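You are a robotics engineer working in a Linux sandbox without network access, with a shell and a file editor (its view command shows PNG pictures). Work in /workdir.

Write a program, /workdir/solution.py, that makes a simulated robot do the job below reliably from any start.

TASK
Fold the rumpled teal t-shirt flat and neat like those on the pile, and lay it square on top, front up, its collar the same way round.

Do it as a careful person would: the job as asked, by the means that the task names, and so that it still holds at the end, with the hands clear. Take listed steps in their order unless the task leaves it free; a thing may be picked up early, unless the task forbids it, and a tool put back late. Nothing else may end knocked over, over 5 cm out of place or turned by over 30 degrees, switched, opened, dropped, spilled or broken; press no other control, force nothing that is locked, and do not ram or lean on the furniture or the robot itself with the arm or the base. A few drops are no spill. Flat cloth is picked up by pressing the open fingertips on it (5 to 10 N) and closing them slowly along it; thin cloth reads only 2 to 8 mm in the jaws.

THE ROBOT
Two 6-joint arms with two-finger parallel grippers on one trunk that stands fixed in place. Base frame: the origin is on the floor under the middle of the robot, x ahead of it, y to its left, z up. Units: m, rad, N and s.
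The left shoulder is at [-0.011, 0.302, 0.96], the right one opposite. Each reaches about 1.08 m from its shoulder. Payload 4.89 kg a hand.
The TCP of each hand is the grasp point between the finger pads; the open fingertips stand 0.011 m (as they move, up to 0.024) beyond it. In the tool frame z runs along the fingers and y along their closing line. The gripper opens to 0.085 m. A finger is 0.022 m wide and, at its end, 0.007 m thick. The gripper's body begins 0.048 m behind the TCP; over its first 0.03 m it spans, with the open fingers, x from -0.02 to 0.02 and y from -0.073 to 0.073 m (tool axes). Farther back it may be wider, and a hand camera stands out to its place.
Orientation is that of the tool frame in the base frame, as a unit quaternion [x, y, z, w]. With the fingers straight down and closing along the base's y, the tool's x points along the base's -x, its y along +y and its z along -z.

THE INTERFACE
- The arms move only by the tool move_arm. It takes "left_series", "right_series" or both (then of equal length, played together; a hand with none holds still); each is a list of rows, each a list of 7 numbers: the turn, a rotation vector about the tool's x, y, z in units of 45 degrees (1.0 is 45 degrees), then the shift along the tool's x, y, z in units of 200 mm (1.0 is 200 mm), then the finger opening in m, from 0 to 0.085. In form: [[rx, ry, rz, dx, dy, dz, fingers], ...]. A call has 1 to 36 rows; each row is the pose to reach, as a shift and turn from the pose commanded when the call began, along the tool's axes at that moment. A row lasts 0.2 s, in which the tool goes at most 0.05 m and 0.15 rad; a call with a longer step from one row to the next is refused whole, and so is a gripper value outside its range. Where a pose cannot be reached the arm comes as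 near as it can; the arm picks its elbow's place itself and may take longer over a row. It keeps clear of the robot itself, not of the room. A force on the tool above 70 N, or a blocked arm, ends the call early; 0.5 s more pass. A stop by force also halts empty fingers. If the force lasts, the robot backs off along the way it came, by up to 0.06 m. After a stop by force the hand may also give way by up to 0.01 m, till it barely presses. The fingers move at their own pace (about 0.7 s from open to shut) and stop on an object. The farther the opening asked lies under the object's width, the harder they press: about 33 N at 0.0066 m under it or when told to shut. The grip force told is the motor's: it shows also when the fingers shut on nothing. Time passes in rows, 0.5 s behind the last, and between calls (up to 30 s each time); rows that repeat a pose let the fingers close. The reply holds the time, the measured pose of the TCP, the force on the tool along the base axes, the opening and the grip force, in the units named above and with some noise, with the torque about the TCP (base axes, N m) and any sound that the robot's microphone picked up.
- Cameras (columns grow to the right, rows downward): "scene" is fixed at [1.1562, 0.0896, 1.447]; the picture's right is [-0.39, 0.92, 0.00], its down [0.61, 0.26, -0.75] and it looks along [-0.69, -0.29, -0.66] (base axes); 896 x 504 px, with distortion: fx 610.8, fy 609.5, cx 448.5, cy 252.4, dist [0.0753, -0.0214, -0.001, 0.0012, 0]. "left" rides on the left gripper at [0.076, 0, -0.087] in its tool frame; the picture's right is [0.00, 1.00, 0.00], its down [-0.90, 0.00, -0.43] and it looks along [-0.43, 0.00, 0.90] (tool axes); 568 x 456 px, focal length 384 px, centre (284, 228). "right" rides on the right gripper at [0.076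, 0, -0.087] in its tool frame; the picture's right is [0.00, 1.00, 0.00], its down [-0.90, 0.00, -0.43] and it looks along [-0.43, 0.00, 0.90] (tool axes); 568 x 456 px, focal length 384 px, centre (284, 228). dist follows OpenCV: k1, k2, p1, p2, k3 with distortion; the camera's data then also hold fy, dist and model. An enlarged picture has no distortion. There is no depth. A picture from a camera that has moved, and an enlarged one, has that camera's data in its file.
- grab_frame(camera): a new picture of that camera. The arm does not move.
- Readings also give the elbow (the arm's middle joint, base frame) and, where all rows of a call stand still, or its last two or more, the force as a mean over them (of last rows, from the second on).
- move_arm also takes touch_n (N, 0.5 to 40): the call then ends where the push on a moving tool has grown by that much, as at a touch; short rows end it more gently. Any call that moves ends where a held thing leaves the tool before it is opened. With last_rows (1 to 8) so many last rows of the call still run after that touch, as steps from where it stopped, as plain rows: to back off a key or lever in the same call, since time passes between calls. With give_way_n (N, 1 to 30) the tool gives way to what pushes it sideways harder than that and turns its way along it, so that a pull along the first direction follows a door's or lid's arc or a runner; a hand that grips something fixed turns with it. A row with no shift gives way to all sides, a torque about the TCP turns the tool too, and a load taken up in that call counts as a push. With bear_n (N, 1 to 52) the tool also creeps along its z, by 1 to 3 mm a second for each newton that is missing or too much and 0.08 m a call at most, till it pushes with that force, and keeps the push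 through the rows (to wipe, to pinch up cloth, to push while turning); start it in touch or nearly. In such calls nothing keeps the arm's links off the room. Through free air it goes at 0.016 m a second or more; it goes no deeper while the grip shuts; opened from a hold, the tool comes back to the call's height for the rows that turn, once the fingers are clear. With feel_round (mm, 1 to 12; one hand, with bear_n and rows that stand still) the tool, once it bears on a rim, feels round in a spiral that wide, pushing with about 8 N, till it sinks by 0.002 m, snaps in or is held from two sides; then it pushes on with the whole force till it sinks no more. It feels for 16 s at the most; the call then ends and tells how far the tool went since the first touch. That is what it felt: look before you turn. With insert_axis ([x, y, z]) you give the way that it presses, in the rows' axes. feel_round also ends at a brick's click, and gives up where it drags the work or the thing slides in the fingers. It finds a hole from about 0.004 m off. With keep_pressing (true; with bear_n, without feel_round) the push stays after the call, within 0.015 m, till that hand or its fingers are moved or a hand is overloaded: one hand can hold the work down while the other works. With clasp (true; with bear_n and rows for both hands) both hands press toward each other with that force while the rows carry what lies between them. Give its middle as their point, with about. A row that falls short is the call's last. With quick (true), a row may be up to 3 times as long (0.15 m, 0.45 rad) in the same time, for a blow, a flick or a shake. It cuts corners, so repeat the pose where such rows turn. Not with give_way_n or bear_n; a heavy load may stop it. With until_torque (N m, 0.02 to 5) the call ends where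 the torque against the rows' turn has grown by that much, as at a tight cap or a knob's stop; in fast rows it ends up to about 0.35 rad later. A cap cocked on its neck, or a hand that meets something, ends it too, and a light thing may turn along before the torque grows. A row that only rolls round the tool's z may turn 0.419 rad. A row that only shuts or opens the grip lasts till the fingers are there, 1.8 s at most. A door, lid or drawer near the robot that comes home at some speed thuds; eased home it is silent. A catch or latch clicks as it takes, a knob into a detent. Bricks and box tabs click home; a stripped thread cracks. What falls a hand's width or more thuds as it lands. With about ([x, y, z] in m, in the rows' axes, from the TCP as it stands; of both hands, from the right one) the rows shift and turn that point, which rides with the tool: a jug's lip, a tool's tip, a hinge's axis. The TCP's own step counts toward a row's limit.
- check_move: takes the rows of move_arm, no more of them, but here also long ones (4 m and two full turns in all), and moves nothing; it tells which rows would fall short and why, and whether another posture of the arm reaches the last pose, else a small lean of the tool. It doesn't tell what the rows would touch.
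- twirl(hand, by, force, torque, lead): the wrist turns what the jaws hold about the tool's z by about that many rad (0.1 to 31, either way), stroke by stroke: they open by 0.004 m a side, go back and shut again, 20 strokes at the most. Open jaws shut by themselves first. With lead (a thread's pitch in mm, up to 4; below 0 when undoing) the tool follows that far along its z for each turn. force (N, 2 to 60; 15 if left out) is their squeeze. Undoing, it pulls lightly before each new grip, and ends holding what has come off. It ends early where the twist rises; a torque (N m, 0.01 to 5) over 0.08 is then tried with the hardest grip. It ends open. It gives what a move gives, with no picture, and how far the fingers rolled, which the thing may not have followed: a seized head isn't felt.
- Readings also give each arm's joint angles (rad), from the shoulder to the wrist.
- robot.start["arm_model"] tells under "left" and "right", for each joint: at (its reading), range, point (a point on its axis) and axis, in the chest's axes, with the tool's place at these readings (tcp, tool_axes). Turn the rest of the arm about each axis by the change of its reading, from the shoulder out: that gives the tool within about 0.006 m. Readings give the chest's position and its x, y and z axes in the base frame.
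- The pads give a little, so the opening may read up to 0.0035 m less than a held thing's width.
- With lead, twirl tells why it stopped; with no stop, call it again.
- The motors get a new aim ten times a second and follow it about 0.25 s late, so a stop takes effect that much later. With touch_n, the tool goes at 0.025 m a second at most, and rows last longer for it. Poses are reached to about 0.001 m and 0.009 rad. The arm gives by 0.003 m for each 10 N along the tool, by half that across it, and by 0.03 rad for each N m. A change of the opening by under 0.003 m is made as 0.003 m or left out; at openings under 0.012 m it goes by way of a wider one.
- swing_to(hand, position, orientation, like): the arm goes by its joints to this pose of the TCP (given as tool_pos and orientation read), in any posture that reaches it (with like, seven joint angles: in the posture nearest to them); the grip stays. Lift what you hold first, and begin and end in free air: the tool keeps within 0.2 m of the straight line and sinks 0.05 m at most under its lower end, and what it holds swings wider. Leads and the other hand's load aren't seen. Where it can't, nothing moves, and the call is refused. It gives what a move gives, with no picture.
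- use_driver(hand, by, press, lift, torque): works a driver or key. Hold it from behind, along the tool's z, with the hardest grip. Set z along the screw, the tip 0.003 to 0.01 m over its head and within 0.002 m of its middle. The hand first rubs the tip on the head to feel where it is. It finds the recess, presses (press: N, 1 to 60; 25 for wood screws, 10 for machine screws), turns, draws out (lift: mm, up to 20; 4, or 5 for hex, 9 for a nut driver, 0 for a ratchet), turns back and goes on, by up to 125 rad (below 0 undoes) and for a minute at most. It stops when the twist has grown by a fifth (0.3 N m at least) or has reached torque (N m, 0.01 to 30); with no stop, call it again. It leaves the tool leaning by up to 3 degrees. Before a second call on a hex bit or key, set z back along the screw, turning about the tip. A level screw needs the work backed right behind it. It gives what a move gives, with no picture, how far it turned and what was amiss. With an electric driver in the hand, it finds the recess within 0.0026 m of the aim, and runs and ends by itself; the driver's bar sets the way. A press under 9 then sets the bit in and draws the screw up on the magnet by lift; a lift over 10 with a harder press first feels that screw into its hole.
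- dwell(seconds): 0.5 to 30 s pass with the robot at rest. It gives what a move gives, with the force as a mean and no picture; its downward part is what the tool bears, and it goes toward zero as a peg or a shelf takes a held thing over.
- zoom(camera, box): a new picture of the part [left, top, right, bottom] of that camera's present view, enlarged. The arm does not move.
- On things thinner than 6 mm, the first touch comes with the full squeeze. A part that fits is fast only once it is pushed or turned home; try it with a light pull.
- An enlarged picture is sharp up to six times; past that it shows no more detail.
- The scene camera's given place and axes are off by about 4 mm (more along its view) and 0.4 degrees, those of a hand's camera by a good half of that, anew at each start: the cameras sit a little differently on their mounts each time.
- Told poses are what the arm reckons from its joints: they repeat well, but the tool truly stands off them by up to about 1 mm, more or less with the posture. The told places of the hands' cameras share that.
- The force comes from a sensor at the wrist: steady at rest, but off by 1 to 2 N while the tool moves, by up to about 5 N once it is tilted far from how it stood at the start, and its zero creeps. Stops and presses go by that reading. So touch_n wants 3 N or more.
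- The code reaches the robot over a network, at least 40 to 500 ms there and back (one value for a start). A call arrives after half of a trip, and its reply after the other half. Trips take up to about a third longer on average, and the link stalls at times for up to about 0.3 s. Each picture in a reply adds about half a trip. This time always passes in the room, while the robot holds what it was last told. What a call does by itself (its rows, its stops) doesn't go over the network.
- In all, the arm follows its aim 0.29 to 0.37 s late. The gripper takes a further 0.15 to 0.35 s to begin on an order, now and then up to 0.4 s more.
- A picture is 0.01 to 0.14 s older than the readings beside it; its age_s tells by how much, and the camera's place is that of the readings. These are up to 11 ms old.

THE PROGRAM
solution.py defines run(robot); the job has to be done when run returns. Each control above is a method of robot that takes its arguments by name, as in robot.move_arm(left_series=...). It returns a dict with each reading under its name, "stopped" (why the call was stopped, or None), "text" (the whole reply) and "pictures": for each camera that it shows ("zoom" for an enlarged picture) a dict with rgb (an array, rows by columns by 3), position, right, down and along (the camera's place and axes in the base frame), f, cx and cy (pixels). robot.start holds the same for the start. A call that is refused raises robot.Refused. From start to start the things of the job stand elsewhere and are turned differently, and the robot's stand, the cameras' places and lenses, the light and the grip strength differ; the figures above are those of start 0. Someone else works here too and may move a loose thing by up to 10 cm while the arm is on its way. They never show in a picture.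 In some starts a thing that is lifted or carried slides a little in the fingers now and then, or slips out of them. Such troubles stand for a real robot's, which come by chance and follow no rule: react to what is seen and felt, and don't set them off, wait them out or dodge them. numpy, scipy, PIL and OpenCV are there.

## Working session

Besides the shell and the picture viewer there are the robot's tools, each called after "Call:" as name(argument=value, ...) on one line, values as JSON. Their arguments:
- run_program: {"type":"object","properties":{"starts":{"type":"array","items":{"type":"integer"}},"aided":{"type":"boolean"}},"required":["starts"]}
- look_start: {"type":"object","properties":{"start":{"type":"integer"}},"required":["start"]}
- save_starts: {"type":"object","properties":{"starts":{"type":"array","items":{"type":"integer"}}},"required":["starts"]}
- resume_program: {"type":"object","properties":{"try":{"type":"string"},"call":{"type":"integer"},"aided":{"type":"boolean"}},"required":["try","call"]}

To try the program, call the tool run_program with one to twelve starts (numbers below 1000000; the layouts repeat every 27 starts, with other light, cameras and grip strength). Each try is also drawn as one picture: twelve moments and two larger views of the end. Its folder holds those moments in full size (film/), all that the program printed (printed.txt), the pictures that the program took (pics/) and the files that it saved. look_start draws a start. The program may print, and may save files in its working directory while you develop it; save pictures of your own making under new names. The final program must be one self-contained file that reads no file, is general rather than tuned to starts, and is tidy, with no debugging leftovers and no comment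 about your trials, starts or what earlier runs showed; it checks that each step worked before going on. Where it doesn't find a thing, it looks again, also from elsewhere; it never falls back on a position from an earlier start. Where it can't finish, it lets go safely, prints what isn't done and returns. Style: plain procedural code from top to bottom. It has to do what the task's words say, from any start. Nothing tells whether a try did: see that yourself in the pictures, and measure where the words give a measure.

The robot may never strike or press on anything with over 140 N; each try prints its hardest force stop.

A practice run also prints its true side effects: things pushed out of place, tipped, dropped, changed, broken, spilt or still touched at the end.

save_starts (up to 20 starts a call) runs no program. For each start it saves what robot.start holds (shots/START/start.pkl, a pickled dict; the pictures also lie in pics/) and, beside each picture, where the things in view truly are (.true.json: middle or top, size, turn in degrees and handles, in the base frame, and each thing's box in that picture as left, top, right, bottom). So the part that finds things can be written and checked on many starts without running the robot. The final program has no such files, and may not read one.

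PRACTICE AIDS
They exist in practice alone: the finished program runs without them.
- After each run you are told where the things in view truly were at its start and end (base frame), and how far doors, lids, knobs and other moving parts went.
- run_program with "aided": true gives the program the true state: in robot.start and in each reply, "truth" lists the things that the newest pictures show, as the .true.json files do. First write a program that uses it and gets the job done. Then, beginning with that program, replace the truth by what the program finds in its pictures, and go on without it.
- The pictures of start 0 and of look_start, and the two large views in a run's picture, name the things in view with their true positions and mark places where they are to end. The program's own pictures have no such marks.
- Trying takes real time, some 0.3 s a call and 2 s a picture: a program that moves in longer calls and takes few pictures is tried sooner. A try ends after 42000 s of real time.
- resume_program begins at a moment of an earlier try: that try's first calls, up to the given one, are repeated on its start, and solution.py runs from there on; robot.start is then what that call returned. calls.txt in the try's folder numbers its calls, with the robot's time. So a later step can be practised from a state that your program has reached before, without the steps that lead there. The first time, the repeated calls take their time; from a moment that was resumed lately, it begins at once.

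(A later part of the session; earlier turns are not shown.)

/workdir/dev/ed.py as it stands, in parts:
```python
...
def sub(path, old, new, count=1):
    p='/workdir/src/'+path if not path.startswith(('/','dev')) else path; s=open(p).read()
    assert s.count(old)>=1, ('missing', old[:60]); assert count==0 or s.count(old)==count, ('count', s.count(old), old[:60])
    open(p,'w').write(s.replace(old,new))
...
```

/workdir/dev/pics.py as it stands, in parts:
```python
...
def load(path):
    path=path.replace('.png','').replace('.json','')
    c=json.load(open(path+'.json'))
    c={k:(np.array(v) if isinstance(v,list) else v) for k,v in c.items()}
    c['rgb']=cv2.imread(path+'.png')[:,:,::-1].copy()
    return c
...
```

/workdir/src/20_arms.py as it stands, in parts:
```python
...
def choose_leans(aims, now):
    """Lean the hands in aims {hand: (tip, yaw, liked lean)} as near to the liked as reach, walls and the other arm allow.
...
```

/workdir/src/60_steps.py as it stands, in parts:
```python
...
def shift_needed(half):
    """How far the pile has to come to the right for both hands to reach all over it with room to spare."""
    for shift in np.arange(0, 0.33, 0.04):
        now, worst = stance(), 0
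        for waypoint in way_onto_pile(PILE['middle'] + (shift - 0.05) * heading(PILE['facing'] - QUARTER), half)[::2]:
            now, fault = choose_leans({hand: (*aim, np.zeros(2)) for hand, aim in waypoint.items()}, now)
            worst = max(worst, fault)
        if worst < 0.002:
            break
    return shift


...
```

```bash
cd /workdir && cat src/30_sight.py src/40_shapes.py src/50_room.py dev/devlog.py; cat dev/build.sh
```

```text
# ---------------------------------------------------------------- sight

CELL = 0.002
MAP_X, MAP_Y = np.arange(0.05, 1.45, CELL), np.arange(-0.9, 0.9, CELL)


def cell_xy(cells):
    return np.asarray(cells) * CELL + [MAP_X[0], MAP_Y[0]]


def xy_cell(xy):
    cells = np.rint((np.asarray(xy) - [MAP_X[0], MAP_Y[0]]) / CELL).astype(int)
    return tuple(np.moveaxis(np.clip(cells, 0, [len(MAP_X) - 1, len(MAP_Y) - 1]), -1, 0))


def disc(radius):
    size = 2 * round(radius / CELL) + 1
    return cv2.getStructuringElement(cv2.MORPH_ELLIPSE, (size, size))


def shoot(robot, hand):
    reply = robot.grab_frame(camera=hand)
    if hand == 'right': log_truth(reply, hand)  #dev
    return reply['pictures'][hand]


def develop(shot, hand):
    """Add to a hand camera's picture what is teal in it and what the open fingers leave in sight."""
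    rgb = cv2.GaussianBlur(shot['rgb'].astype(np.float32), (0, 0), 0.8)
    excess = rgb[..., 1] - rgb[..., 0]
    teal = (excess > 0.19 * (rgb[..., 1] + rgb[..., 0])) & (excess > 8)
    rows, columns = np.indices(teal.shape)
    clear = (rows < shot['cy'] + 0.1 * shot['f']) | (abs(columns - shot['cx']) < 0.31 * shot['f'])
    centre = np.array([shot['cx'], shot['cy']]) - 0.5 + SQUINT[hand]
    frame = np.array([shot['right'], shot['down'], shot['along']])
    lens = np.array([[shot['f'], 0, centre[0]], [0, shot['f'], centre[1]], [0, 0, 1]])
    return {'rgb': rgb, 'teal': teal & clear, 'clear': clear, 'eye': np.array(shot['position']), 'matrix': lens @ frame}


def on_level(view, layer, z):
    """A layer of a view, drawn on the map as if all of it lay at height z."""
    warp = view['matrix'] @ np.column_stack([[CELL, 0, 0], [0, CELL, 0], [MAP_X[0], MAP_Y[0], z] - view['eye']])[:, [1, 0, 2]]
    return cv2.warpPerspective(view[layer].astype(np.float32), warp, (len(MAP_Y), len(MAP_X)),
                               flags=cv2.INTER_LINEAR | cv2.WARP_INVERSE_MAP)


def patches(views, z, left_end=1.0):
    """The teal patches on the map, largest first, with the holes that a print makes and the outline that is cut from view."""
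    teal = sum((on_level(view, 'teal', z) > 0.45).astype(np.uint8) for view in views)
    seen = sum((on_level(view, 'clear', z) > 0.55).astype(np.uint8) for view in views)
    mask = cv2.morphologyEx(((teal > 0) & (teal >= seen) & (MAP_Y < left_end)).astype(np.uint8), cv2.MORPH_OPEN, disc(0.002))
    unseen = cv2.dilate((seen == 0).astype(np.uint8), disc(0.004))
    found = []
    for contour in cv2.findContours(mask, cv2.RETR_EXTERNAL, cv2.CHAIN_APPROX_NONE)[0]:
        area = cv2.contourArea(contour) * CELL ** 2
        if area > 0.008:
            cells = cv2.drawContours(np.zeros_like(mask), [contour], 0, 1, -1)
            rim = contour[:, 0, ::-1]
            found.append({'cells': cells, 'area': area, 'outline': cell_xy(rim), 'middle': middle_of(cells),
                          'print': cv2.morphologyEx(cells & ~mask, cv2.MORPH_OPEN, disc(0.006)),
                          'cut': unseen[tuple(rim.T)].sum() * CELL})
    return sorted(found, key=lambda patch: -patch['area'])


def middle_of(cells):
    moments = cv2.moments(cells, True)
    return cell_xy([moments['m01'] / moments['m00'], moments['m10'] / moments['m00']])


def squint_between(one, other, z):
    """A camera's pointing error in pixels, from two views straight down from one spot, half a turn apart."""
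    both = (on_level(one, 'clear', z) > 0.9) & (on_level(other, 'clear', z) > 0.9)
    first, second = (cv2.GaussianBlur(on_level(view, 'teal', z), (0, 0), 2) for view in (one, other))
    rim = np.argwhere((cv2.erode(both.astype(np.uint8), np.ones((31, 31))) > 0) & (abs(first - 0.5) < 0.45))[::3]
    if len(rim) < 100:
        return None
    shift = np.zeros(2)
    for grid in square_grid(12, 2), square_grid(1.5, 0.25):
        there = ndimage.map_coordinates(second, (rim + (shift + grid)[:, None]).T, order=1)
        misfit = abs(there.T - first[tuple(rim.T)]).mean(1)
        shift = shift + grid[np.argmin(misfit)]
    if misfit.min() > 0.08:
        return None
    below = [0, 0, z - other['eye'][2]]
    seen, meant = other['matrix'] @ (below + np.r_[shift * CELL / 2, 0]), other['matrix'] @ below
    return seen[:2] / seen[2] - meant[:2] / meant[2]


def first_seam(colour, start, direction):
    """Going from a row of a colour map, the first row where the colour changes all along it, else the last row."""
    change = np.ma.masked_invalid(colour[4:] - colour[:-4])
    seam = np.pad(abs(np.ma.median(change, 1)).max(1).filled(0) * (change[..., 0].count(1) > 8), 2)[start::direction]
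    first = np.argmax(seam > 0.06) if seam.max() > 0.06 else len(seam) - 1
    return start + direction * (first + np.argmax(seam[first:first + 4]))


def table_bounds(view, inside):
    """Where the table's plain top ends, going out from a point on it: the near edge, the back and the right side."""
    view['bare'] = view['clear'] & (cv2.dilate(view['teal'].astype(np.uint8), np.ones((25, 25))) == 0)
    colour = np.log(on_level(view, 'rgb', ROOM['top']) + 10)
    colour[on_level(view, 'bare', ROOM['top']) < 0.99] = np.nan
    row, column = xy_cell(inside)
    near, far = (first_seam(colour[:, column - 40:column + 200:4], row, direction) for direction in (-1, 1))
    side = first_seam(colour[near + 10:far - 10:4].swapaxes(0, 1), column, -1)
    return {'edge': MAP_X[near], 'back': MAP_X[far], 'wall': MAP_Y[side]}


# ---------------------------------------------------------------- shapes

# Half the outline of the spread shirt: (toward the hem, to the side) from the middle between the collar's tips.
COLLAR_TIP, SHOULDER, SLEEVE_TIP, HEM_CORNER = np.array([[0, 0.074], [0.062, 0.208], [0.162, 0.36], [0.67, 0.24]])
NECK = np.array([[0.023, 0], [0.021, 0.025], [0.014, 0.052], COLLAR_TIP, [0.021, 0.096], [0.036, 0.14]])
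MIRROR = np.array([1, -1])


def dots(*lines, spacing=0.008):
    """Evenly spaced points along polylines."""
    return np.vstack([np.linspace(a, b, int(norm(np.subtract(b, a)) / spacing) + 1, endpoint=False)
                      for line in lines for a, b in zip(line, line[1:])])


def place(frame, points):
    """Points of a frame (origin, angle) in the base frame."""
    origin, angle = frame
    return origin + np.asarray(points) @ heading(np.array([angle, angle + QUARTER]))


def local(frame, points):
    origin, angle = frame
    return (points - origin) @ heading(np.array([angle, angle + QUARTER])).T


def fit(patch, pattern, angles, near=None, cap=0.02):
    """The frame in which a part of the shirt's outline best matches a patch's outline, and the mean distance left."""
    rim = np.ones_like(patch['cells'])
    rim[xy_cell(patch['outline'])] = 0
    distance = np.minimum(cv2.distanceTransform(rim, cv2.DIST_L2, 5) * CELL, cap)
    tips = patch['outline'][::3]
    if near is not None:
        tips = tips[np.argsort(norm(tips - near, axis=1))[:16]]

    def best(tips, angles):
        trials = []
        for angle in angles:
            origins = tips - place((0, angle), COLLAR_TIP)
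            misfits = distance[xy_cell(origins[:, None] + place((0, angle), pattern))].mean(1)
            trials.append(((origins[np.argmin(misfits)], angle), misfits.min()))
        return min(trials, key=lambda trial: trial[1])

    frame = best(tips, angles)[0]
    return best(place(frame, COLLAR_TIP) + square_grid(0.008, 0.002), frame[1] + np.linspace(-0.05, 0.05, 9))


def covers(patch, points):
    return patch['cells'][xy_cell(points)] > 0


def edge_point(patch, start, angle, reach=0.3):
    """The last point of a patch on a ray."""
    ray = start + np.arange(0, reach, CELL / 2)[:, None] * heading(angle)
    return ray[np.flatnonzero(np.r_[True, covers(patch, ray[1:])])[-1]]


def farthest(patch, angle, near=None, radius=0.08):
    """The point of the outline, or of its part round near, that lies farthest in a direction."""
    points = patch['outline']
    if near is not None:
        apart = norm(points - near, axis=1)
        points = points[apart <= max(radius, apart.min())]
    return points[np.argmax(points @ heading(angle))]


def inward(patch, tip, depth):
    """The point that lies this deep in the cloth behind a tip of its outline."""
    around = tip + dots(*[[(0, 0), 0.04 * heading(angle)] for angle in np.arange(0, 6.28, 0.1)])
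    return tip + depth * heading(bearing((around - tip)[covers(patch, around)].sum(0)))


def loose_ends(patch):
    """The narrow parts that stick out of a heap, largest first, each as its tip, its direction and its length."""
    body = cv2.morphologyEx(patch['cells'], cv2.MORPH_OPEN, disc(0.032))
    away = cv2.distanceTransform(1 - body, cv2.DIST_L2, 5) * patch['cells'] * CELL
    count, labels = cv2.connectedComponents((away > 0.003).astype(np.uint8))
    ends = []
    for label in np.argsort(-np.bincount(labels.ravel())[1:])[:4] + 1:
        cells = np.argwhere(labels == label)
        far = away[tuple(cells.T)]
        if len(cells) * CELL ** 2 > 1.5e-4:
            tip = cell_xy(cells[far > far.max() - 0.004].mean(0))
            ends.append((tip, bearing(tip - inward(patch, tip, 1)), far.max()))
    return ends


def oblong(patch, angle):
    """The rectangle round a patch, turned nearest to angle: its frame, its length and width, and how full it is."""
    turned = np.radians(cv2.minAreaRect(patch['outline'].astype(np.float32))[2])
    angle += wrap(turned - angle, QUARTER)
    points = local((0, angle), patch['outline'])
    size = np.ptp(points, axis=0) + CELL
    return (place((0, angle), (points.min(0) + points.max(0)) / 2), angle), size, patch['area'] / size.prod()


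def edge_line(patch, frame, stations, side):
    """A frame along the straight line that best follows a patch's edge on one side (+1 or -1) of a frame's first axis."""
    points = local(frame, np.array([edge_point(patch, place(frame, (u, 0)), frame[1] + side * QUARTER) for u in stations]))
    slope, offset = np.polyfit(*points.T, 1)
    return place(frame, (0, offset)), frame[1] + np.arctan(slope)


def shows_print(patch):
    return patch['print'].sum() * CELL ** 2 > 0.001


def near_half(patch):
    """The frames of body and collar if the shirt lies collar to the right with its near half spread out, else None."""
    pattern = dots(NECK, [NECK[-1], SHOULDER], [(0.33, 0.247), HEM_CORNER, (0.67, -0.08)], spacing=0.015)
    body, misfit = fit(patch, pattern, QUARTER + np.arange(-0.36, 0.37, 0.04))
    collar, collar_misfit = fit(patch, dots(NECK[:3] * MIRROR, NECK, [NECK[-1], (0.047, 0.172)]),
                                body[1] + np.arange(-0.2, 0.21, 0.05), place(body, COLLAR_TIP))
    filled = covers(patch, place(body, square_grid(1, 0.2) * [0.27, 0.14] + [0.36, 0.06])).mean()
    if misfit < 0.0125: log('   near half', round(body[1], 2), round(misfit, 4), round(collar_misfit, 4), round(filled, 2))  #dev
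    return (body, collar) if misfit < 0.0105 and collar_misfit < 0.005 and filled > 0.96 else None


# ---------------------------------------------------------------- table and pile

def glance(robot, aims):
    """Take the open hands to aims and return what their cameras show."""
    GRIP.update(dict.fromkeys(aims, WIDE))
    low = [hand for hand in aims if fingertip(hand)[2] < ROOM['top'] + 0.1]
    carry(robot, *([raise_hands(aims, 0.13)] if low else []), aims, pace=FAST, settle=1)
    return {hand: shoot(robot, hand) for hand in aims}


def looks_folded(patch):
    size, filled = oblong(patch, 0)[1:]
    return shows_print(patch) and filled > 0.8 and size.min() > 0.18


def find_things(robot):
    """Rough patches of the pile and of the rumpled shirt, and the pictures in which they were found."""
    for x, left_y, right_y in (0.4, 0.42, -0.22), (0.55, 0.25, -0.15), (0.3, 0.6, -0.3):
        shots = glance(robot, {'left': viewpoint([x, left_y, ROOM['top'] + 0.72], 0.2),
                               'right': viewpoint([x, right_y, ROOM['top'] + 0.72], 0.2)})
        piles = [patch for patch in patches([develop(shots['left'], 'left')], ROOM['top']) if looks_folded(patch)]
        heaps = [patch for patch in patches([develop(shots['right'], 'right')], ROOM['top'])
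                 if piles and norm(patch['middle'] - piles[0]['middle']) > 0.25]
        if heaps:
            return piles[0], heaps[0], shots
    raise Trouble('the shirt and the pile were not both found')


def print_height(views):
    """The level at which two views agree on where the pile's print is."""
    rays = []
    for view in views:
        marks = [patch for patch in patches([view], ROOM['top']) if shows_print(patch)]
        if not marks:
            raise Trouble('the pile was lost from sight')
        rays.append(above(middle_of(max(marks, key=lambda patch: patch['print'].sum())['print']), 0) - view['eye'])
    reach = np.linalg.lstsq(np.column_stack([rays[0], -rays[1]]), views[1]['eye'] - views[0]['eye'], rcond=None)[0]
    if norm(views[0]['eye'] + reach[0] * rays[0] - views[1]['eye'] - reach[1] * rays[1]) > 0.012:
        raise Trouble('the pile moved while it was measured')
    return views[0]['eye'][2] + reach[0] * rays[0][2]


def feel_height(robot, spot, start):
    """The level at which the shut left fingers meet something at a spot, creeping down from the level start."""
    GRIP['left'] = 0.0
    carry(robot, *[{'left': (np.r_[spot, start + rise], 0)} for rise in (0.08, 0.015, 0)], pace=FAST, settle=1)
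    if not play(robot, plan([{'left': (np.r_[spot, start - 0.08], 0)}]), 0.0025, touch_n=3.5):
        raise Trouble('nothing was felt under the hand')
    level = fingertip('left')[2] - 0.002
    carry(robot, {'left': (np.r_[spot, level + 0.1], 0)}, pace=FAST)
    return level


def survey(robot):
    """True the hand cameras, measure the heights of pile and table and find the table's edges."""
    pile, heap, first = find_things(robot)
    x, y = pile['middle']
    eyes = {'left': above([np.clip(x - 0.18, 0.52, 0.62), y - 0.13], 0.6), 'right': above([np.clip(x - 0.18, 0.52, 0.62), -0.2], 0.6)}
    turned = [glance(robot, {hand: viewpoint(eye, 0, yaw) for hand, eye in eyes.items()}) for yaw in (QUARTER, -QUARTER)]
    for hand in SIDE:
        squint = squint_between(*[develop(shots[hand], hand) for shots in turned], ROOM['top'])
        if squint is not None and norm(squint) < 7:
            SQUINT[hand] = SQUINT[hand] + squint
    seen_top = print_height([develop(shots['left'], 'left') for shots in (first, turned[1])])
    log('squint', SQUINT, 'pile top', seen_top)  #dev

    nearer = np.clip(x - 0.15, 0.38, 0.54)
    overview = glance(robot, {'left': (above([x, y], 0.25), 0),
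                              'right': viewpoint(above([nearer, -0.27], 0.7), np.arctan2(x + 0.12 - nearer, 0.7))})['right']
    ROOM['top'] = seen_top - 0.12
    pile_top = feel_height(robot, [x, y], seen_top + 0.027)
    bare = [max(x - 0.05, 0.5), (pile['outline'][:, 1].min() + heap['outline'][:, 1].max()) / 2]
    ROOM['top'] = feel_height(robot, bare, pile_top - 0.015)
    ROOM.update(table_bounds(develop(overview, 'right'), heap['middle']))
    PILE.update(height=pile_top - ROOM['top'], middle=pile['middle'], side=pile['outline'][:, 1].min())
    log('room', {k: round(v, 3) for k, v in ROOM.items()}, round(PILE['height'], 4))  #dev


def look_at_shirt(robot, height=0.004):
    """The shirt's patch as both hand cameras see it from above, taking its rim to be this high."""
    x = min(ROOM['edge'] + 0.14, 0.56)
    pitch = np.arctan2(ROOM['edge'] + 0.33 - x, 0.68)
    views, found = [], []
    for aside in 0, 0.08, -0.08:
        shots = glance(robot, {hand: viewpoint(above([x, ROOM['wall'] + 0.49 + 0.218 * side + aside], 0.68), pitch)
                               for hand, side in SIDE.items()})
        views += [develop(shot, hand) for hand, shot in shots.items()]
        for patch in patches(views, ROOM['top'] + height):
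            if patch['outline'][:, 1].max() > PILE['side'] + 0.1 and patch['outline'][:, 1].min() > PILE['side'] - 0.13:
                PILE['side'] = patch['outline'][:, 1].min()
        found = [patch for patch in patches(views, ROOM['top'] + height, PILE['side'] - 0.005) if patch['area'] > 0.02]
        if found and found[0]['cut'] < 0.01:
            break
    if not found:
        raise Trouble('the shirt is not on the table')
    log('look', round(found[0]['area'], 3), 'cut', round(found[0]['cut'], 2), len(views), 'print', round(found[0]['print'].sum() * 0.04))  #dev
    save_map(views, found[0])  #dev
    return found[0]


def look_at_pile(robot, height):
    """The patch of the pile and what lies on it, as the left camera sees it, taking its rim to be this high."""
    middle = PILE['middle']
    for rise in 0.58, 0.6, 0.68:
        x = np.clip(middle[0] - 0.03, 0.42, 1.22 - rise)
        shot = glance(robot, {'left': viewpoint(above([x, middle[1]], rise), np.arctan2(middle[0] + 0.02 - x, rise))})['left']
        found = [patch for patch in patches([develop(shot, 'left')], ROOM['top'] + height) if patch['area'] > 0.04]
        if found:
            patch = min(found, key=lambda patch: norm(patch['middle'] - middle))
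            middle = patch['middle']
            if patch['cut'] < 0.02:
                save_map([develop(shot, 'left')], patch, height)  #dev
                return patch
    raise Trouble('the pile is not in full view')


def measure_pile(robot):
    patch = look_at_pile(robot, PILE['height'] - 0.004)
    collar = fit(patch, dots(NECK[:5] * MIRROR, NECK[:5]), np.arange(-np.pi, np.pi, 0.1))[0]
    (middle, facing), size, _ = oblong(patch, bearing(collar[0] - patch['middle']))
    PILE.update(middle=middle, facing=facing, size=size, side=patch['outline'][:, 1].min())
    PILE.setdefault('home', middle)
    log('pile', middle, round(facing, 3), size)  #dev


def push_pile(robot, distance):
    """Slide the pile to the left (or, below 0, to the right) with the open left fingers low on its side."""
    way = np.sign(distance)
    angle = PILE['facing'] + way * QUARTER

    def at(advance, height):
        spot = PILE['middle'] + (advance - PILE['size'][1] / 2 - 0.008) * heading(angle)
        return {'left': (above(spot, height), PILE['facing'] - way * QUARTER, 0.3 * heading(angle))}

    GRIP['left'] = WIDE
    carry(robot, at(-0.05, 0.12), at(-0.04, 0.02), at(-0.035, 0), pace=FAST)
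    carry(robot, at(-0.01, 0), at(0.005, 0), at(abs(distance) - 0.01, 0), at(abs(distance), 0), at(abs(distance), 0),
          at(abs(distance) - 0.04, 0), at(abs(distance) - 0.06, 0.11))
    PILE['middle'] = PILE['middle'] + abs(distance) * heading(angle)
    PILE['side'] += distance


import time, os, pickle
np.set_printoptions(precision=3, suppress=True, linewidth=200, legacy='1.25')
T0 = time.time()

def log(*a):
    with open('log.txt', 'a') as f:
        print('[%5.0f %6.1f]' % (time.time() - T0, READ.get('clock', 0)), *a, file=f)

def log_move(series, path, quick, options):
    r = READ
    log('move', len(next(iter(series.values()))), 'q' if quick else '', options or '', (r['stopped'] or '')[:300],
        *[f"{h[0]} {fingertip(h)} ln{lean_of(pose(h)[1]).round(2)} off{np.rint(1000*(r[h + '_tool_pos']-AIMED[h][0])).astype(int)}{1000*Rotation.from_matrix(AIMED[h][1].T@pose(h)[1]).magnitude():.0f} F{r[h + '_force']} w{r[h + '_gripper_width']} g{r[h + '_gripper_force']}" for h in path],
        [l[:150] for l in r['text'].split('\n') if not l.startswith(('left_', 'right_', 'chest', 'clock', 'left joints', 'right joints', 'stopped', 'stops so'))] or '')

TRUTH = {}
def log_truth(r, tag=''):
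    for t in r.get('truth') or []:
        if 'own_corners' in t:
            TRUTH.update(t)
            log('truth', tag, t['own_corners'], t['neck'], t['lies_open'], t['top_z'])

def variant(tag):
    os.makedirs('/tmp/variants', exist_ok=True)
    for k in range(100):
        try:
            os.mkdir(f'/tmp/variants/{tag}_{k}')
            log('variant', k, time.time())
            return k
        except FileExistsError:
            pass

DEV_ROUNDS, DEV_STOP = 7, True
MAPS = []
def save_map(views, patch, height=0.004):
    z = ROOM['top'] + height
    w = [on_level(v, 'clear', z) for v in views]
    a = (sum(on_level(v, 'rgb', z) * k[..., None] for v, k in zip(views, w)) / (sum(w)[..., None] + 1e-6)).astype(np.uint8)[..., ::-1].copy()
    a[xy_cell(patch['outline'])] = (0, 0, 255)
    r0, c0 = xy_cell([ROOM['edge'] - 0.06, ROOM['wall'] - 0.02])
    MAPS.append((a, int(r0), int(c0))); write_map()

def write_map():
    a, r0, c0 = MAPS[-1]
    cv2.imwrite('map%02d.jpg' % len(MAPS), a[r0:r0 + 350, c0:c0 + 650])

_pinch = globals().get('pinch')
def pinch(robot, cloth, spots, *a, **k):
    if MAPS:
        for h, (xy, yaw) in spots.items():
            e = [tuple(int(c) for c in xy_cell(xy + s * 0.02 * heading(yaw + QUARTER)))[::-1] for s in (-1, 1)]
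            cv2.line(MAPS[-1][0], *e, (0, 255, 255) if h == 'left' else (255, 0, 255), 2)
        write_map()
    return _pinch(robot, cloth, spots, *a, **k)

def dev_checkpoint(stage, notes):
    log('=== stage', stage, notes)
    pickle.dump((stage, notes, ROOM, PILE, SQUINT, GRIP), open('ck_%06.1f.pkl' % READ['clock'], 'wb'))

def dev_resume(robot, stage, notes):
    if robot.start['clock'] > 1:
        stage, notes, *dicts = pickle.load(open('/tmp/resume.pkl', 'rb'))
        for d, e in zip((ROOM, PILE, SQUINT, GRIP), dicts): d.update(e)
    return stage, notes

def profile(patch):
    P = local((PILE['middle'], PILE['facing']), patch['outline'])
    return np.array([P[:, 0].min(), P[:, 0].max()]), np.rint(1000 * np.array([[f(P[abs(P[:, 0] - u) < 0.03, 1]) for u in np.arange(-0.14, 0.13, 0.05)] for f in (np.min, np.max)])).astype(int).tolist()

def dev_hang():
    if TRUTH:
        l, r = fingertip('left'), fingertip('right')
        P = local(((l + r)[:2] / 2, bearing(l - r) - QUARTER), np.array(TRUTH['own_corners'][:2] + [TRUTH['neck']])[:, :2])
        log('   hang truth H1 H2 neck y', P[:, 1], 'x', P[:, 0], 'drop', round(l[2] - TRUTH['neck'][2], 3), [lean_of(pose(h)[1]).round(2) for h in SIDE])

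def dev_final(robot):
    m = PILE['middle']
    glance(robot, {'right': (above([max(m[0] - 0.03, 0.42), m[1] - 0.42], 0.12), QUARTER, (0, 0.8))})
#!/bin/bash
cd /workdir; cat src/*.py dev/devlog.py > solution.py; [ -n "$1" ] && echo "$1" >> solution.py; python3 -m py_compile solution.py
```

```bash
cd /workdir && dev/sum 034 'variant|SHORT|STOP|TROUB|MISF|strain|room|far edge|strip|packet|shift' ; dev/lg 034_start7 0 45 220 | tail -40; ls dev
```

```text
--- 034_start0
0.0] variant 8 1799010351.4379086
26.8] room {'top': .74, 'wall': -.596, 'back': 1.29, 'edge': .592} .039
104.4] far edge 1.577 half .124 bulge .013
121.0] strip [.767 -.129] 1.561 [.682 .267] .9 width .25 taper -.03
143.3] packet [.762 -.295] 1.571 [.332 .266] .89
--- 034_start10
0.0] variant 11 1799010352.054399
25.5] room {'top': .74, 'wall': -.646, 'back': 1.192, 'edge': .494} .0382
103.7] far edge 1.571 half .133 bulge .005
119.1] strip [.741 -.144] 1.543 [.678 .284] .85 width .251 taper -.085
135.2] packet [.736 -.308] 1.534 [.343 .284] .86
--- 034_start2
0.0] variant 10 1799010351.8360045
25.6] room {'top': .74, 'wall': -.594, 'back': 1.128, 'edge': .448} .039
98.5] far edge 1.567 half .124 bulge .007
113.9] strip [.741 -.117] 1.591 [.676 .273] .86 width .245 taper -.071
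135.0] packet [.752 -.291] 1.516 [.34 .271] .87
--- 034_start4
0.0] variant 6 1799010350.0292084
20.4] room {'top': .74, 'wall': -.592, 'back': 1.082, 'edge': .396} .0387
89.0] far edge 1.582 half .124 bulge .005
104.2] strip [.75 -.118] 1.557 [.684 .266] .89 width .248 taper -.039
120.2] packet [.746 -.283] 1.518 [.344 .265] .88
--- 034_start7
0.0] variant 9 1799010351.5504167
22.9] room {'top': .74, 'wall': -.592, 'back': .878, 'edge': .196} .0388
92.2] far edge 1.575 half .121 bulge .009
108.2] strip [.658 -.117] 1.571 [.676 .286] .85 width .251 taper -.076
126.9] packet [.655 -.274] 1.556 [.345 .284] .86
--- 034_start9
0.0] variant 7 1799010350.9400716
26.1] room {'top': .74, 'wall': -.592, 'back': .976, 'edge': .298} .0385
101.4] far edge 1.582 half .12 bulge .016
116.4] strip [.707 -.118] 1.571 [.678 .288] .85 width .253 taper -.094
134.2] packet [.704 -.279] 1.571 [.344 .286] .87
0.0] variant 9 1799010351.5504167
2.2] move 7 q l [.447 .42 1.355] ln[-.24 -.] off[-1 0 0]3 F[.5, .3, -.5] w.0851 r [.447 -.22 1.356] ln[-.24 .] off[0 0 0]5 F[.1, .2, -.2] w.0851 
2.2] truth right [[.284, -.215, .745], [.43, -.27, .747], [.273, -.34, .742], [.352, -.183, .741]] [.516, -.357, .746] .14 .905
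5.0] move 7 q l [.52 .382 1.229] ln[-. -.45] off[0 0 0]2 F[.9, -.5, .1] w.0851 r [.52 -.179 1.229] ln[-. -.45] off[0 -1 0]3 F[.2, .0, .2] w.0851 
5.0] truth right [[.284, -.215, .745], [.43, -.27, .747], [.273, -.34, .742], [.352, -.183, .741]] [.516, -.357, .746] .14 .905
8.4] move 10 q l [.52 .338 1.229] ln[. .44] off[0 0 0]4 F[.0, 1.4, -.2] w.0851 r [.519 -.222 1.23] ln[. .44] off[-1 0 1]4 F[.1, .8, .0] w.0851 
8.4] truth right [[.284, -.215, .745], [.43, -.27, .747], [.273, -.34, .742], [.352, -.183, .741]] [.516, -.357, .746] .14 .905
8.4] squint {'left': ([-.161, 1.759]), 'right': ([-.32 , -1.119])} pile top .76319679219711
11.3] move 7 q l [.407 .49 1.01] ln[. -.] off[-1 -1 0]4 F[.3, .2, -.5] w.0851 r [.428 -.271 1.336] ln[-.24 -.] off[0 -1 0]4 F[.6, .7, .0] w.0851 
11.3] truth right [[.284, -.215, .745], [.43, -.27, .747], [.273, -.34, .742], [.352, -.183, .741]] [.516, -.357, .746] .14 .905
13.8] move 5 q l [.407 .489 .79] ln[. .] off[0 -1 0]3 F[.8, .5, .6] w.0 
15.6] move 33 {'touch_n': 3.5} stopped in row 6 (left hand): the force on the tool changed by as much as was asked; the commanded pose now lies on the row's line, as far along as the toolot l [.407 .489 .781] ln[-.01 -.]
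16.6] move 1 q l [.407 .491 .879] ln[. .] off[0 0 0]2 F[.7, .6, -.6] w.0 
18.9] move 7 q l [.501 .104 .765] ln[-. -.] off[1 1 1]5 F[.1, .8, .0] w.0 
21.9] move 32 {'touch_n': 3.5} stopped in row 12 (left hand): the force on the tool changed by as much as was asked; the commanded pose now lies on the row's line, as far along as the toolot l [.501 .104 .742] ln[-. -.] 
22.9] move 1 q l [.5 .104 .84] ln[.01 -.] off[-1 0 0]10 F[1.1, .4, -.5] w.0 
22.9] room {'top': .74, 'wall': -.592, 'back': .878, 'edge': .196} .0388
25.4] move 8 q l [.44 .49 1.189] ln[-.43 -.] off[-3 0 -1]6 F[.7, .2, -.3] w.0851 
25.4] pile [.41 .489] .012 [.351 .276]
25.4] === stage 0 {'touched': False, 'trailed': 0}
27.6] move 5 q l [.39 .115 1.299] ln[-.17 -.] off[-2 -1 -1]7 F[.0, .9, -.8] w.0851 r [.392 -.32 1.3] ln[-.17 .] off[-1 0 0]2 F[.8, -.2, -.5] w.0851 
27.6] truth right [[.284, -.215, .745], [.43, -.27, .747], [.273, -.34, .742], [.352, -.183, .741]] [.516, -.357, .746] .14 .905
27.6] look .038 cut .0 2 print 0
27.6] collar [.386 -.386] 1.48 .0041
30.1] move 5 q r [.365 -.273 1.025] ln[-.09 .] off[0 0 0]2 F[.2, -.2, .1] w.0851 
30.1] truth right [[.284, -.215, .745], [.43, -.27, .747], [.273, -.34, .742], [.352, -.183, .741]] [.516, -.357, .746] .14 .905
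30.1] pinch [.296 -.222 -1.895 -1.895] [.288 -.329 1.529 2.429] .01
33.8] move 13 q r [.289 -.329 .748] ln[-.46 .39] off[1 0 1]2 F[.7, .6, 2.8] w.0403 l [.298 -.223 .745] ln[.01 -.] off[2 -1 2]16 F[.1, 1.0, 7.6] w.0403 
36.2] move 1 r [.29 -.329 .749] ln[-.45 .39] off[2 0 3]5 F[6.8, -9.1, 58.5] w.0048 l [.297 -.223 .746] ln[.01 -.] off[1 -1 3]7 F[-.3, .4, 8.1] w.0028 
39.9] move 14 q l [.268 .077 1.329] ln[. .] off[-2 -1 -1]5 F[.5, .1, -.8] w.0028 r [.27 -.342 1.33] ln[-.28 -.07] off[0 0 0]5 F[1.1, -.1, -1.4] w.0048 
41.1] move 2 l [.267 .122 1.29] ln[.01 .] off[-2 -1 -1]8 F[-.2, -.3, -1.1] w.0028 r [.268 -.387 1.29] ln[-.36 .] off[0 0 0]2 F[1.0, .6, -.9] w.0048 
42.3] move 2 l [.266 .167 1.289] ln[.01 .] off[-2 -1 -2]7 F[.3, -.7, -1.2] w.0028 r [.268 -.432 1.29] ln[-.36 .] off[0 0 0]4 F[.9, .9, -1.0] w.0048 
43.4] move 1 l [.266 .197 1.289] ln[.01 .] off[-2 -1 -1]7 F[.5, -.4, -1.5] w.0028 r [.268 -.463 1.29] ln[-.36 -.11] off[0 -1 0]4 F[.8, .8, -1.0] w.0048 
44.4] move 1 l [.266 .212 1.29] ln[-.02 .03] off[-2 -1 0]4 F[.5, -1.0, -1.2] w.0028 r [.268 -.477 1.29] ln[-.36 -.19] off[0 0 0]6 F[1.3, 1.0, -1.0] w.0048 
all.py
base.py
build.sh
devlog.py
e.py
ed.py
env.py
exp.py
fake.py
fin.py
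grid.py
grips.py
last.py
lg
maps.py
mk.sh
montage.py
pics.py
run_survey.py
show.py
sum
t1.py
t2.py
t3.py
t4.py
t5.py
x.py
xb
xbag.py
xhead.py
xlib.py
```

```bash
cd /workdir && cat dev/env.py dev/fake.py dev/grips.py | head -120; python3 - <<'E'
exec(open('dev/ed.py').read())
sub('src/60_steps.py', "choose_leans({hand: (*aim, np.zeros(2)) for hand, aim in waypoint.items()}, now)", "choose_leans(waypoint, now)", 1)
E
dev/build.sh; python3 dev/maps.py '034_*' 3 0.9 '[-2:]' 2>&1 | tail -3; cat dev/maps.py dev/ed.py
```

```text
import sys,glob; sys.path.insert(0,'/workdir/dev')
for f in sorted(glob.glob('/workdir/src/*.py'))+['/workdir/dev/devlog.py']: exec(compile(open(f).read(),f,'exec'))
from pics import load
from montage import montage
log=print
READ['chest position']=[0,0,0.96]; SQUINT.update(left=np.zeros(2),right=np.zeros(2)); ROOM.update(wall=-0.70, edge=0.30, back=1.0, top=0.74)
def V(path): return develop(load(path),'left' if 'left' in path else 'right')
# dry run for crashes: a kinematic fake robot which renders flat teal shapes
exec(open('/workdir/dev/env.py').read())
import pickle
start=pickle.load(open('shots/3/start.pkl','rb'))
print({k:(v if k not in('pictures','arm_model','text') else '...') for k,v in start.items()})
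print(start['pictures']['left'].keys())
import sys,glob,re
for d in sorted(g for a in sys.argv[1:] for g in glob.glob(f'/workdir/runs/{a}_*')):
    L=open(d+'/log.txt').read().split('\n'); out=[]
    for i,l in enumerate(L):
        if '] pinch' in l:
            m=[x for x in L[i+1:i+8] if '] move 1 ' in x and ' q ' not in x[:30]]
            if m:
                g={h:(float(f.split(',')[2]),float(w)) for h,f,w in re.findall(r' ([lr]) \[.*?F\[(.*?)\] w([\d.]+)',m[0])}
                out.append('/'.join(f"{g[h][1]*1000:.1f}({g[h][0]:.0f})" for h in 'lr' if h in g))
    print(d[-11:], *[o.ljust(16) for o in out])
    fs[[-2:]]
          ^
SyntaxError: invalid syntax
import sys,glob,os; sys.path.insert(0,'/workdir/dev')
from montage import *
# maps.py run-glob cols scale
ims=[];lab=[]
cols=int(sys.argv[2])
for d in sorted(glob.glob('/workdir/runs/'+sys.argv[1])):
    fs=sorted(glob.glob(d+'/map*.jpg'))
    if len(sys.argv)>4: fs=eval('fs['+sys.argv[4]+']')
    for f in fs:
        a=cv2.imread(f); b=np.zeros((350,650,3),np.uint8); b[:a.shape[0],:a.shape[1]]=a[:350,:650]; ims.append(b); lab.append(d.split('/')[-1].replace('_start','s')+' '+f.split('/')[-1][3:-4])
montage(ims,cols,'/workdir/view/a.png',float(sys.argv[3]),lab)
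import re
def sub(path, old, new, count=1):
    p='/workdir/src/'+path if not path.startswith(('/','dev')) else path; s=open(p).read()
    assert s.count(old)>=1, ('missing', old[:60]); assert count==0 or s.count(old)==count, ('count', s.count(old), old[:60])
    open(p,'w').write(s.replace(old,new))
def fn(path, name, new):
    """replace a whole top-level function"""
    p='/workdir/src/'+path; s=open(p).read()
    m=re.search(r'^def %s\(.*?(?=\n\n\n|\Z)'%name, s, re.S|re.M); assert m, name
    end=m.end()
    if not new.strip(): end+=3
    open(p,'w').write(s[:m.start()]+new.strip('\n')+(s[end:] if end<len(s) else '\n'))Traceback (most recent call last):
  File "<stdin>", line 2, in <module>
  File "<string>", line 3, in sub
FileNotFoundError: [Errno 2] No such file or directory: '/workdir/src/src/60_steps.py'
```

```bash
cd /workdir && python3 - <<'E'
exec(open('dev/ed.py').read())
sub('60_steps.py', "choose_leans({hand: (*aim, np.zeros(2)) for hand, aim in waypoint.items()}, now)", "choose_leans(waypoint, now)", 1)
E
dev/build.sh; python3 dev/maps.py '034_*' 4 0.7 '-2:' 2>&1 | tail -3; cat dev/pics.py; ls runs/034_start7/pics runs/030_start9/pics runs/034_start7
```

```text
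import json, cv2, numpy as np, glob, os
def load(path):
    path=path.replace('.png','').replace('.json','')
    c=json.load(open(path+'.json'))
    c={k:(np.array(v) if isinstance(v,list) else v) for k,v in c.items()}
    c['rgb']=cv2.imread(path+'.png')[:,:,::-1].copy()
    return c
def proj(c,P):
    d=P-c['position']; z=d@c['along']
    return np.stack([c['cx']+c['f']*(d@c['right'])/z, c['cy']+c['f']*(d@c['down'])/z],-1), z
def top(c,z=0.74,res=0.004,x=(0,1.5),y=(-1,1)):
    X,Y=np.meshgrid(np.arange(*x,res),np.arange(*y,res),indexing='ij')
    uv,d=proj(c,np.stack([X,Y,np.full_like(X,z)],-1))
    uv=uv.astype(np.float32)-0.5; uv[d<0.01]=-10
    return cv2.remap(c['rgb'],uv[...,0],uv[...,1],cv2.INTER_LINEAR)
runs/034_start7:
calls.txt
ck_0025.4.pkl
ck_0051.9.pkl
ck_0070.3.pkl
ck_0088.8.pkl
ck_0105.6.pkl
ck_0123.4.pkl
film
film.png
log.txt
map01.jpg
map02.jpg
map03.jpg
map04.jpg
map05.jpg
map06.jpg
map07.jpg
map08.jpg
map09.jpg
pics
printed.txt
solution.py

runs/034_start7/pics:
000_left.json
000_left.png
000_right.json
000_right.png
000_scene.json
000_scene.png
002_left.json
002_left.png
003_right.json
003_right.png
006_left.json
006_left.png
007_right.json
007_right.png
009_left.json
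009_left.png
010_right.json
010_right.png
013_left.json
013_left.png
014_right.json
014_right.png
024_left.json
024_left.png
027_left.json
027_left.png
028_right.json
028_right.png
030_right.json
030_right.png
046_left.json
046_left.png
047_right.json
047_right.png
057_left.json
057_left.png
058_right.json
058_right.png
068_left.json
068_left.png
069_right.json
069_right.png
078_left.json
078_left.png
080_right.json
080_right.png
089_left.json
089_left.png
090_right.json
090_right.png
093_left.json
093_left.pngls: cannot access 'runs/030_start9/pics': No such file or directory
```

View /workdir/view/a.png

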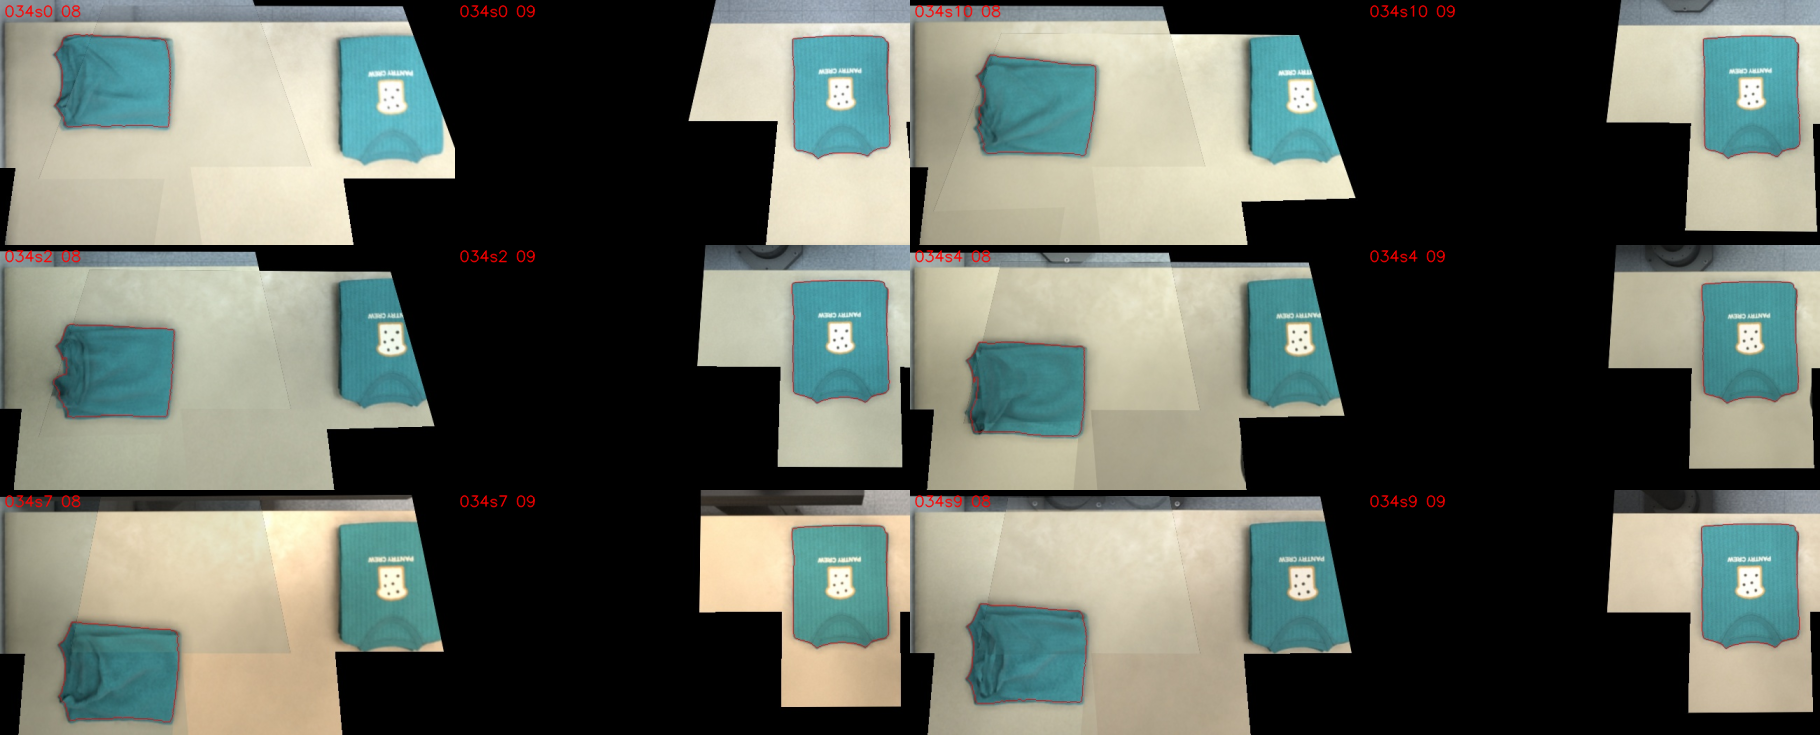

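```bash
cd /workdir && cat > dev/fake.py <<'E'
# dry run for crashes: a kinematic fake robot that replays the pictures of a run
import sys,glob,os,pickle,time; sys.path.insert(0,'/workdir/dev')
from pics import load
import numpy as np
from scipy.spatial.transform import Rotation as R
run_dir='/workdir/runs/'+sys.argv[1]
G={'__name__':'sol'}
exec(compile(open('/workdir/solution.py').read(),'solution.py','exec'),G)
os.makedirs('/tmp/fake',exist_ok=True); os.chdir('/tmp/fake'); [os.remove(f) for f in glob.glob('*')]
class Robot:
    class Refused(Exception): pass
    def __init__(s):
        s.start=pickle.load(open('/workdir/shots/3/start.pkl','rb')); s.r=dict(s.start); s.r['stopped']=None
        s.pics={h:sorted(glob.glob(f'{run_dir}/pics/*_{h}.png'))[1:] for h in ('left','right')}; s.touch=0; s.yaw={'left':0,'right':0}
    def move_arm(s,left_series=None,right_series=None,quick=False,touch_n=None,**k):
        s.r['stopped']=None
        for h,rows in (('left',left_series),('right',right_series)):
            if rows is None: continue
            assert 1<=len(rows)<=36
            p0=np.array(s.r[h+'_tool_pos']); A0=R.from_quat(s.r[h+'_orientation']); lp,lA=p0,A0
            for r in rows:
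                p=p0+A0.apply(np.array(r[3:6])*0.2); A=A0*R.from_rotvec(np.array(r[:3])*np.pi/4)
                m=3 if quick else 1
                if np.linalg.norm(p-lp)>0.05*m or (lA.inv()*A).magnitude()>0.15*m: raise s.Refused('long')
                s.yaw[h]+=(A*lA.inv()).as_rotvec()[2]; lp,lA=p,A
            if touch_n:
                s.touch+=1; p[2]=(0.779 if s.touch%2 else 0.74)+0.024; s.r['stopped']='touch'
            s.r[h+'_tool_pos']=p.tolist(); s.r[h+'_orientation']=A.as_quat().tolist(); s.r[h+'_gripper_width']=max(r[6],0.004)
            j=list(s.r[h+'_joint angles']); j[6]=j[0]+s.yaw[h]*(1 if h=='left' else -1); s.r[h+'_joint angles']=j
            n=len(rows)
        s.r['clock']+=0.2*n+0.8; s.r['text']=''
        return dict(s.r)
    def grab_frame(s,camera):
        P=s.pics[camera]; f=P.pop(0) if len(P)>1 else P[0]
        return {**s.r,'pictures':{camera:load(f)}}
t=time.time(); G['run'](Robot()); print('done',round(time.time()-t))
E
python3 dev/fake.py 034_start10; tail -25 /tmp/fake/log.txt | cut -c1-200
```

```text
done 2
[    2  119.0] move 5 q   l [0.681 0.438 1.194] ln[-0.29  0.  ] off[0 0 0]0 F[0.0, 0.0, 0.0] w0.085 g0.0 ['']
[    2  119.0] pile [0.71  0.437] 0.015 [0.351 0.276]
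[    2  119.0]    shift 0.12
[    2  121.4] move 8 q   l [0.708 0.618 0.74 ] ln[ 0.  -0.3] off[0 0 0]0 F[0.0, 0.0, 0.0] w0.085 g0.0 ['']
[    2  124.4] move 11    l [0.709 0.513 0.85 ] ln[ 0.  -0.3] off[0 0 0]0 F[0.0, 0.0, 0.0] w0.085 g0.0 ['']
[    2  126.6] move 7 q   l [0.682 0.307 1.194] ln[-0.29  0.  ] off[0 0 0]0 F[0.0, 0.0, 0.0] w0.085 g0.0 ['']
[    2  126.6] pile [0.71  0.437] 0.015 [0.351 0.276]
[    2  126.6] pinch [ 0.636 -0.148 -0.038 -0.038] [ 0.86  -0.176 -0.038 -0.038] 0.0
[    2  129.4] move 10 q   r [ 0.86  -0.176  0.743] ln[-0.06  0.  ] off[0 0 0]0 F[0.0, 0.0, 0.0] w0.05 g0.0 l [ 0.636 -0.148  0.742] ln[0. 0.] off[0 0 0]0 F[0.0, 0.0, 0.0] w0.05 g0.0 ['']
[    2  130.4] move 1    r [ 0.86  -0.176  0.741] ln[-0.06  0.  ] off[0 0 0]0 F[0.0, 0.0, 0.0] w0.004 g0.0 l [ 0.636 -0.148  0.74 ] ln[0. 0.] off[0 0 0]0 F[0.0, 0.0, 0.0] w0.004 g0.0 ['']
[    2  130.4]    strained {'left': array([0.896, 0.554, 1.175]), 'right': array([0.9  , 0.326, 1.175])} 0.046
[    2  138.4] move 36    l [0.896 0.554 1.175] ln[0.25 0.14] off[0 0 0]0 F[0.0, 0.0, 0.0] w0.004 g0.0 r [0.9   0.326 1.175] ln[0.99 0.89] off[0 0 0]0 F[0.0, 0.0, 0.0] w0.004 g0.0 ['']
[    2  139.6] move 2    l [0.896 0.554 1.175] ln[0.25 0.14] off[0 0 0]0 F[0.0, 0.0, 0.0] w0.004 g0.0 r [0.9   0.326 1.175] ln[0.99 0.89] off[0 0 0]0 F[0.0, 0.0, 0.0] w0.004 g0.0 ['']
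[    2  139.6]    strained {'left': array([0.899, 0.554, 1.11 ]), 'right': array([0.903, 0.326, 1.11 ])} 0.038
[    2  143.4] move 15    l [0.555 0.549 0.801] ln[0.5  0.01] off[0 0 0]0 F[0.0, 0.0, 0.0] w0.004 g0.0 r [0.558 0.321 0.801] ln[0.5  0.01] off[0 0 0]0 F[0.0, 0.0, 0.0] w0.004 g0.0 ['']
[    2  144.4] move 1    l [0.555 0.549 0.801] ln[0.5  0.01] off[0 0 0]0 F[0.0, 0.0, 0.0] w0.035 g0.0 r [0.558 0.321 0.801] ln[0.5  0.01] off[0 0 0]0 F[0.0, 0.0, 0.0] w0.035 g0.0 ['']
[    2  145.4] move 1    l [0.518 0.548 0.807] ln[0.48 0.02] off[0 0 0]0 F[0.0, 0.0, 0.0] w0.035 g0.0 r [0.521 0.321 0.807] ln[0.5  0.01] off[0 0 0]0 F[0.0, 0.0, 0.0] w0.035 g0.0 ['']
[    2  147.6] move 7 q   l [0.518 0.548 1.04 ] ln[-0.  0.] off[0 0 0]0 F[0.0, 0.0, 0.0] w0.035 g0.0 r [ 0.5  -0.2   1.09] ln[-0. -0.] off[0 0 0]0 F[0.0, 0.0, 0.0] w0.035 g0.0 ['']
[    2  147.6] === stage 4 {'touched': True, 'trailed': 0}
[    2  149.4] move 5 q   l [0.682 0.437 1.194] ln[-0.29  0.  ] off[0 0 0]0 F[0.0, 0.0, 0.0] w0.085 g0.0 ['']
[    2  149.4]    stacked [0.341 0.269] 0.9176666614579888 (array([-0.172,  0.167]), [[-132, -132, -131, -134, -134, -133], [133, 133, 130, 132, 132, 133]])
[    2  151.6] move 7 q   r [0.68  0.017 0.86 ] ln[-0.   0.8] off[0 0 0]0 F[0.0, 0.0, 0.0] w0.085 g0.0 ['']
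[    2  153.8] move 7 q   r [ 0.5  -0.32  1.09] ln[-0. -0.] off[0 0 0]0 F[0.0, 0.0, 0.0] w0.085 g0.0 ['']
[    2  153.8]    bulges {1: (-0.004694229964350732, -0.001416446239188637), -1: (-0.004129391597240267, -0.005229236464805767)} 0.022
[    2  156.0] move 7 q   r [0.68  0.017 0.86 ] ln[-0.   0.8] off[0 0 0]0 F[0.0, 0.0, 0.0] w0.085 g0.0 ['']
```

```bash
cd /workdir && dev/build.sh "overhang = lambda p, s: (0.02, 0.05)" && python3 dev/fake.py 034_start10 && tail -8 /tmp/fake/log.txt | cut -c1-170; rm -rf /tmp/variants; dev/build.sh
```

```text
done 2
[    2  166.8]    bulges {1: (0.02, 0.05), -1: (0.02, 0.05)} 0.022
[    2  169.0] move 7 q   l [0.757 0.636 0.789] ln[ 0.  -0.3] off[0 0 0]0 F[0.0, 0.0, 0.0] w0.045 g0.0 ['']
[    2  171.8] move 10    l [0.758 0.616 0.869] ln[ 0.  -0.3] off[0 0 0]0 F[0.0, 0.0, 0.0] w0.045 g0.0 ['']
[    2  174.6] move 10 q   l [0.763 0.24  0.789] ln[-0.   0.3] off[0 0 0]0 F[0.0, 0.0, 0.0] w0.045 g0.0 ['']
[    2  177.4] move 10    l [0.763 0.26  0.869] ln[-0.   0.3] off[0 0 0]0 F[0.0, 0.0, 0.0] w0.045 g0.0 ['']
[    2  179.6] move 7 q   l [0.682 0.437 1.194] ln[-0.29 -0.  ] off[0 0 0]0 F[0.0, 0.0, 0.0] w0.085 g0.0 ['']
[    2  179.6]    tucked [0.341 0.269] 0.9176666614579888 (array([-0.172,  0.167]), [[-132, -132, -131, -134, -134, -133], [133, 133, 130, 132, 132, 133]])
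[    2  181.8] move 7 q   r [0.68  0.017 0.86 ] ln[-0.   0.8] off[0 0 0]0 F[0.0, 0.0, 0.0] w0.085 g0.0 ['']
```

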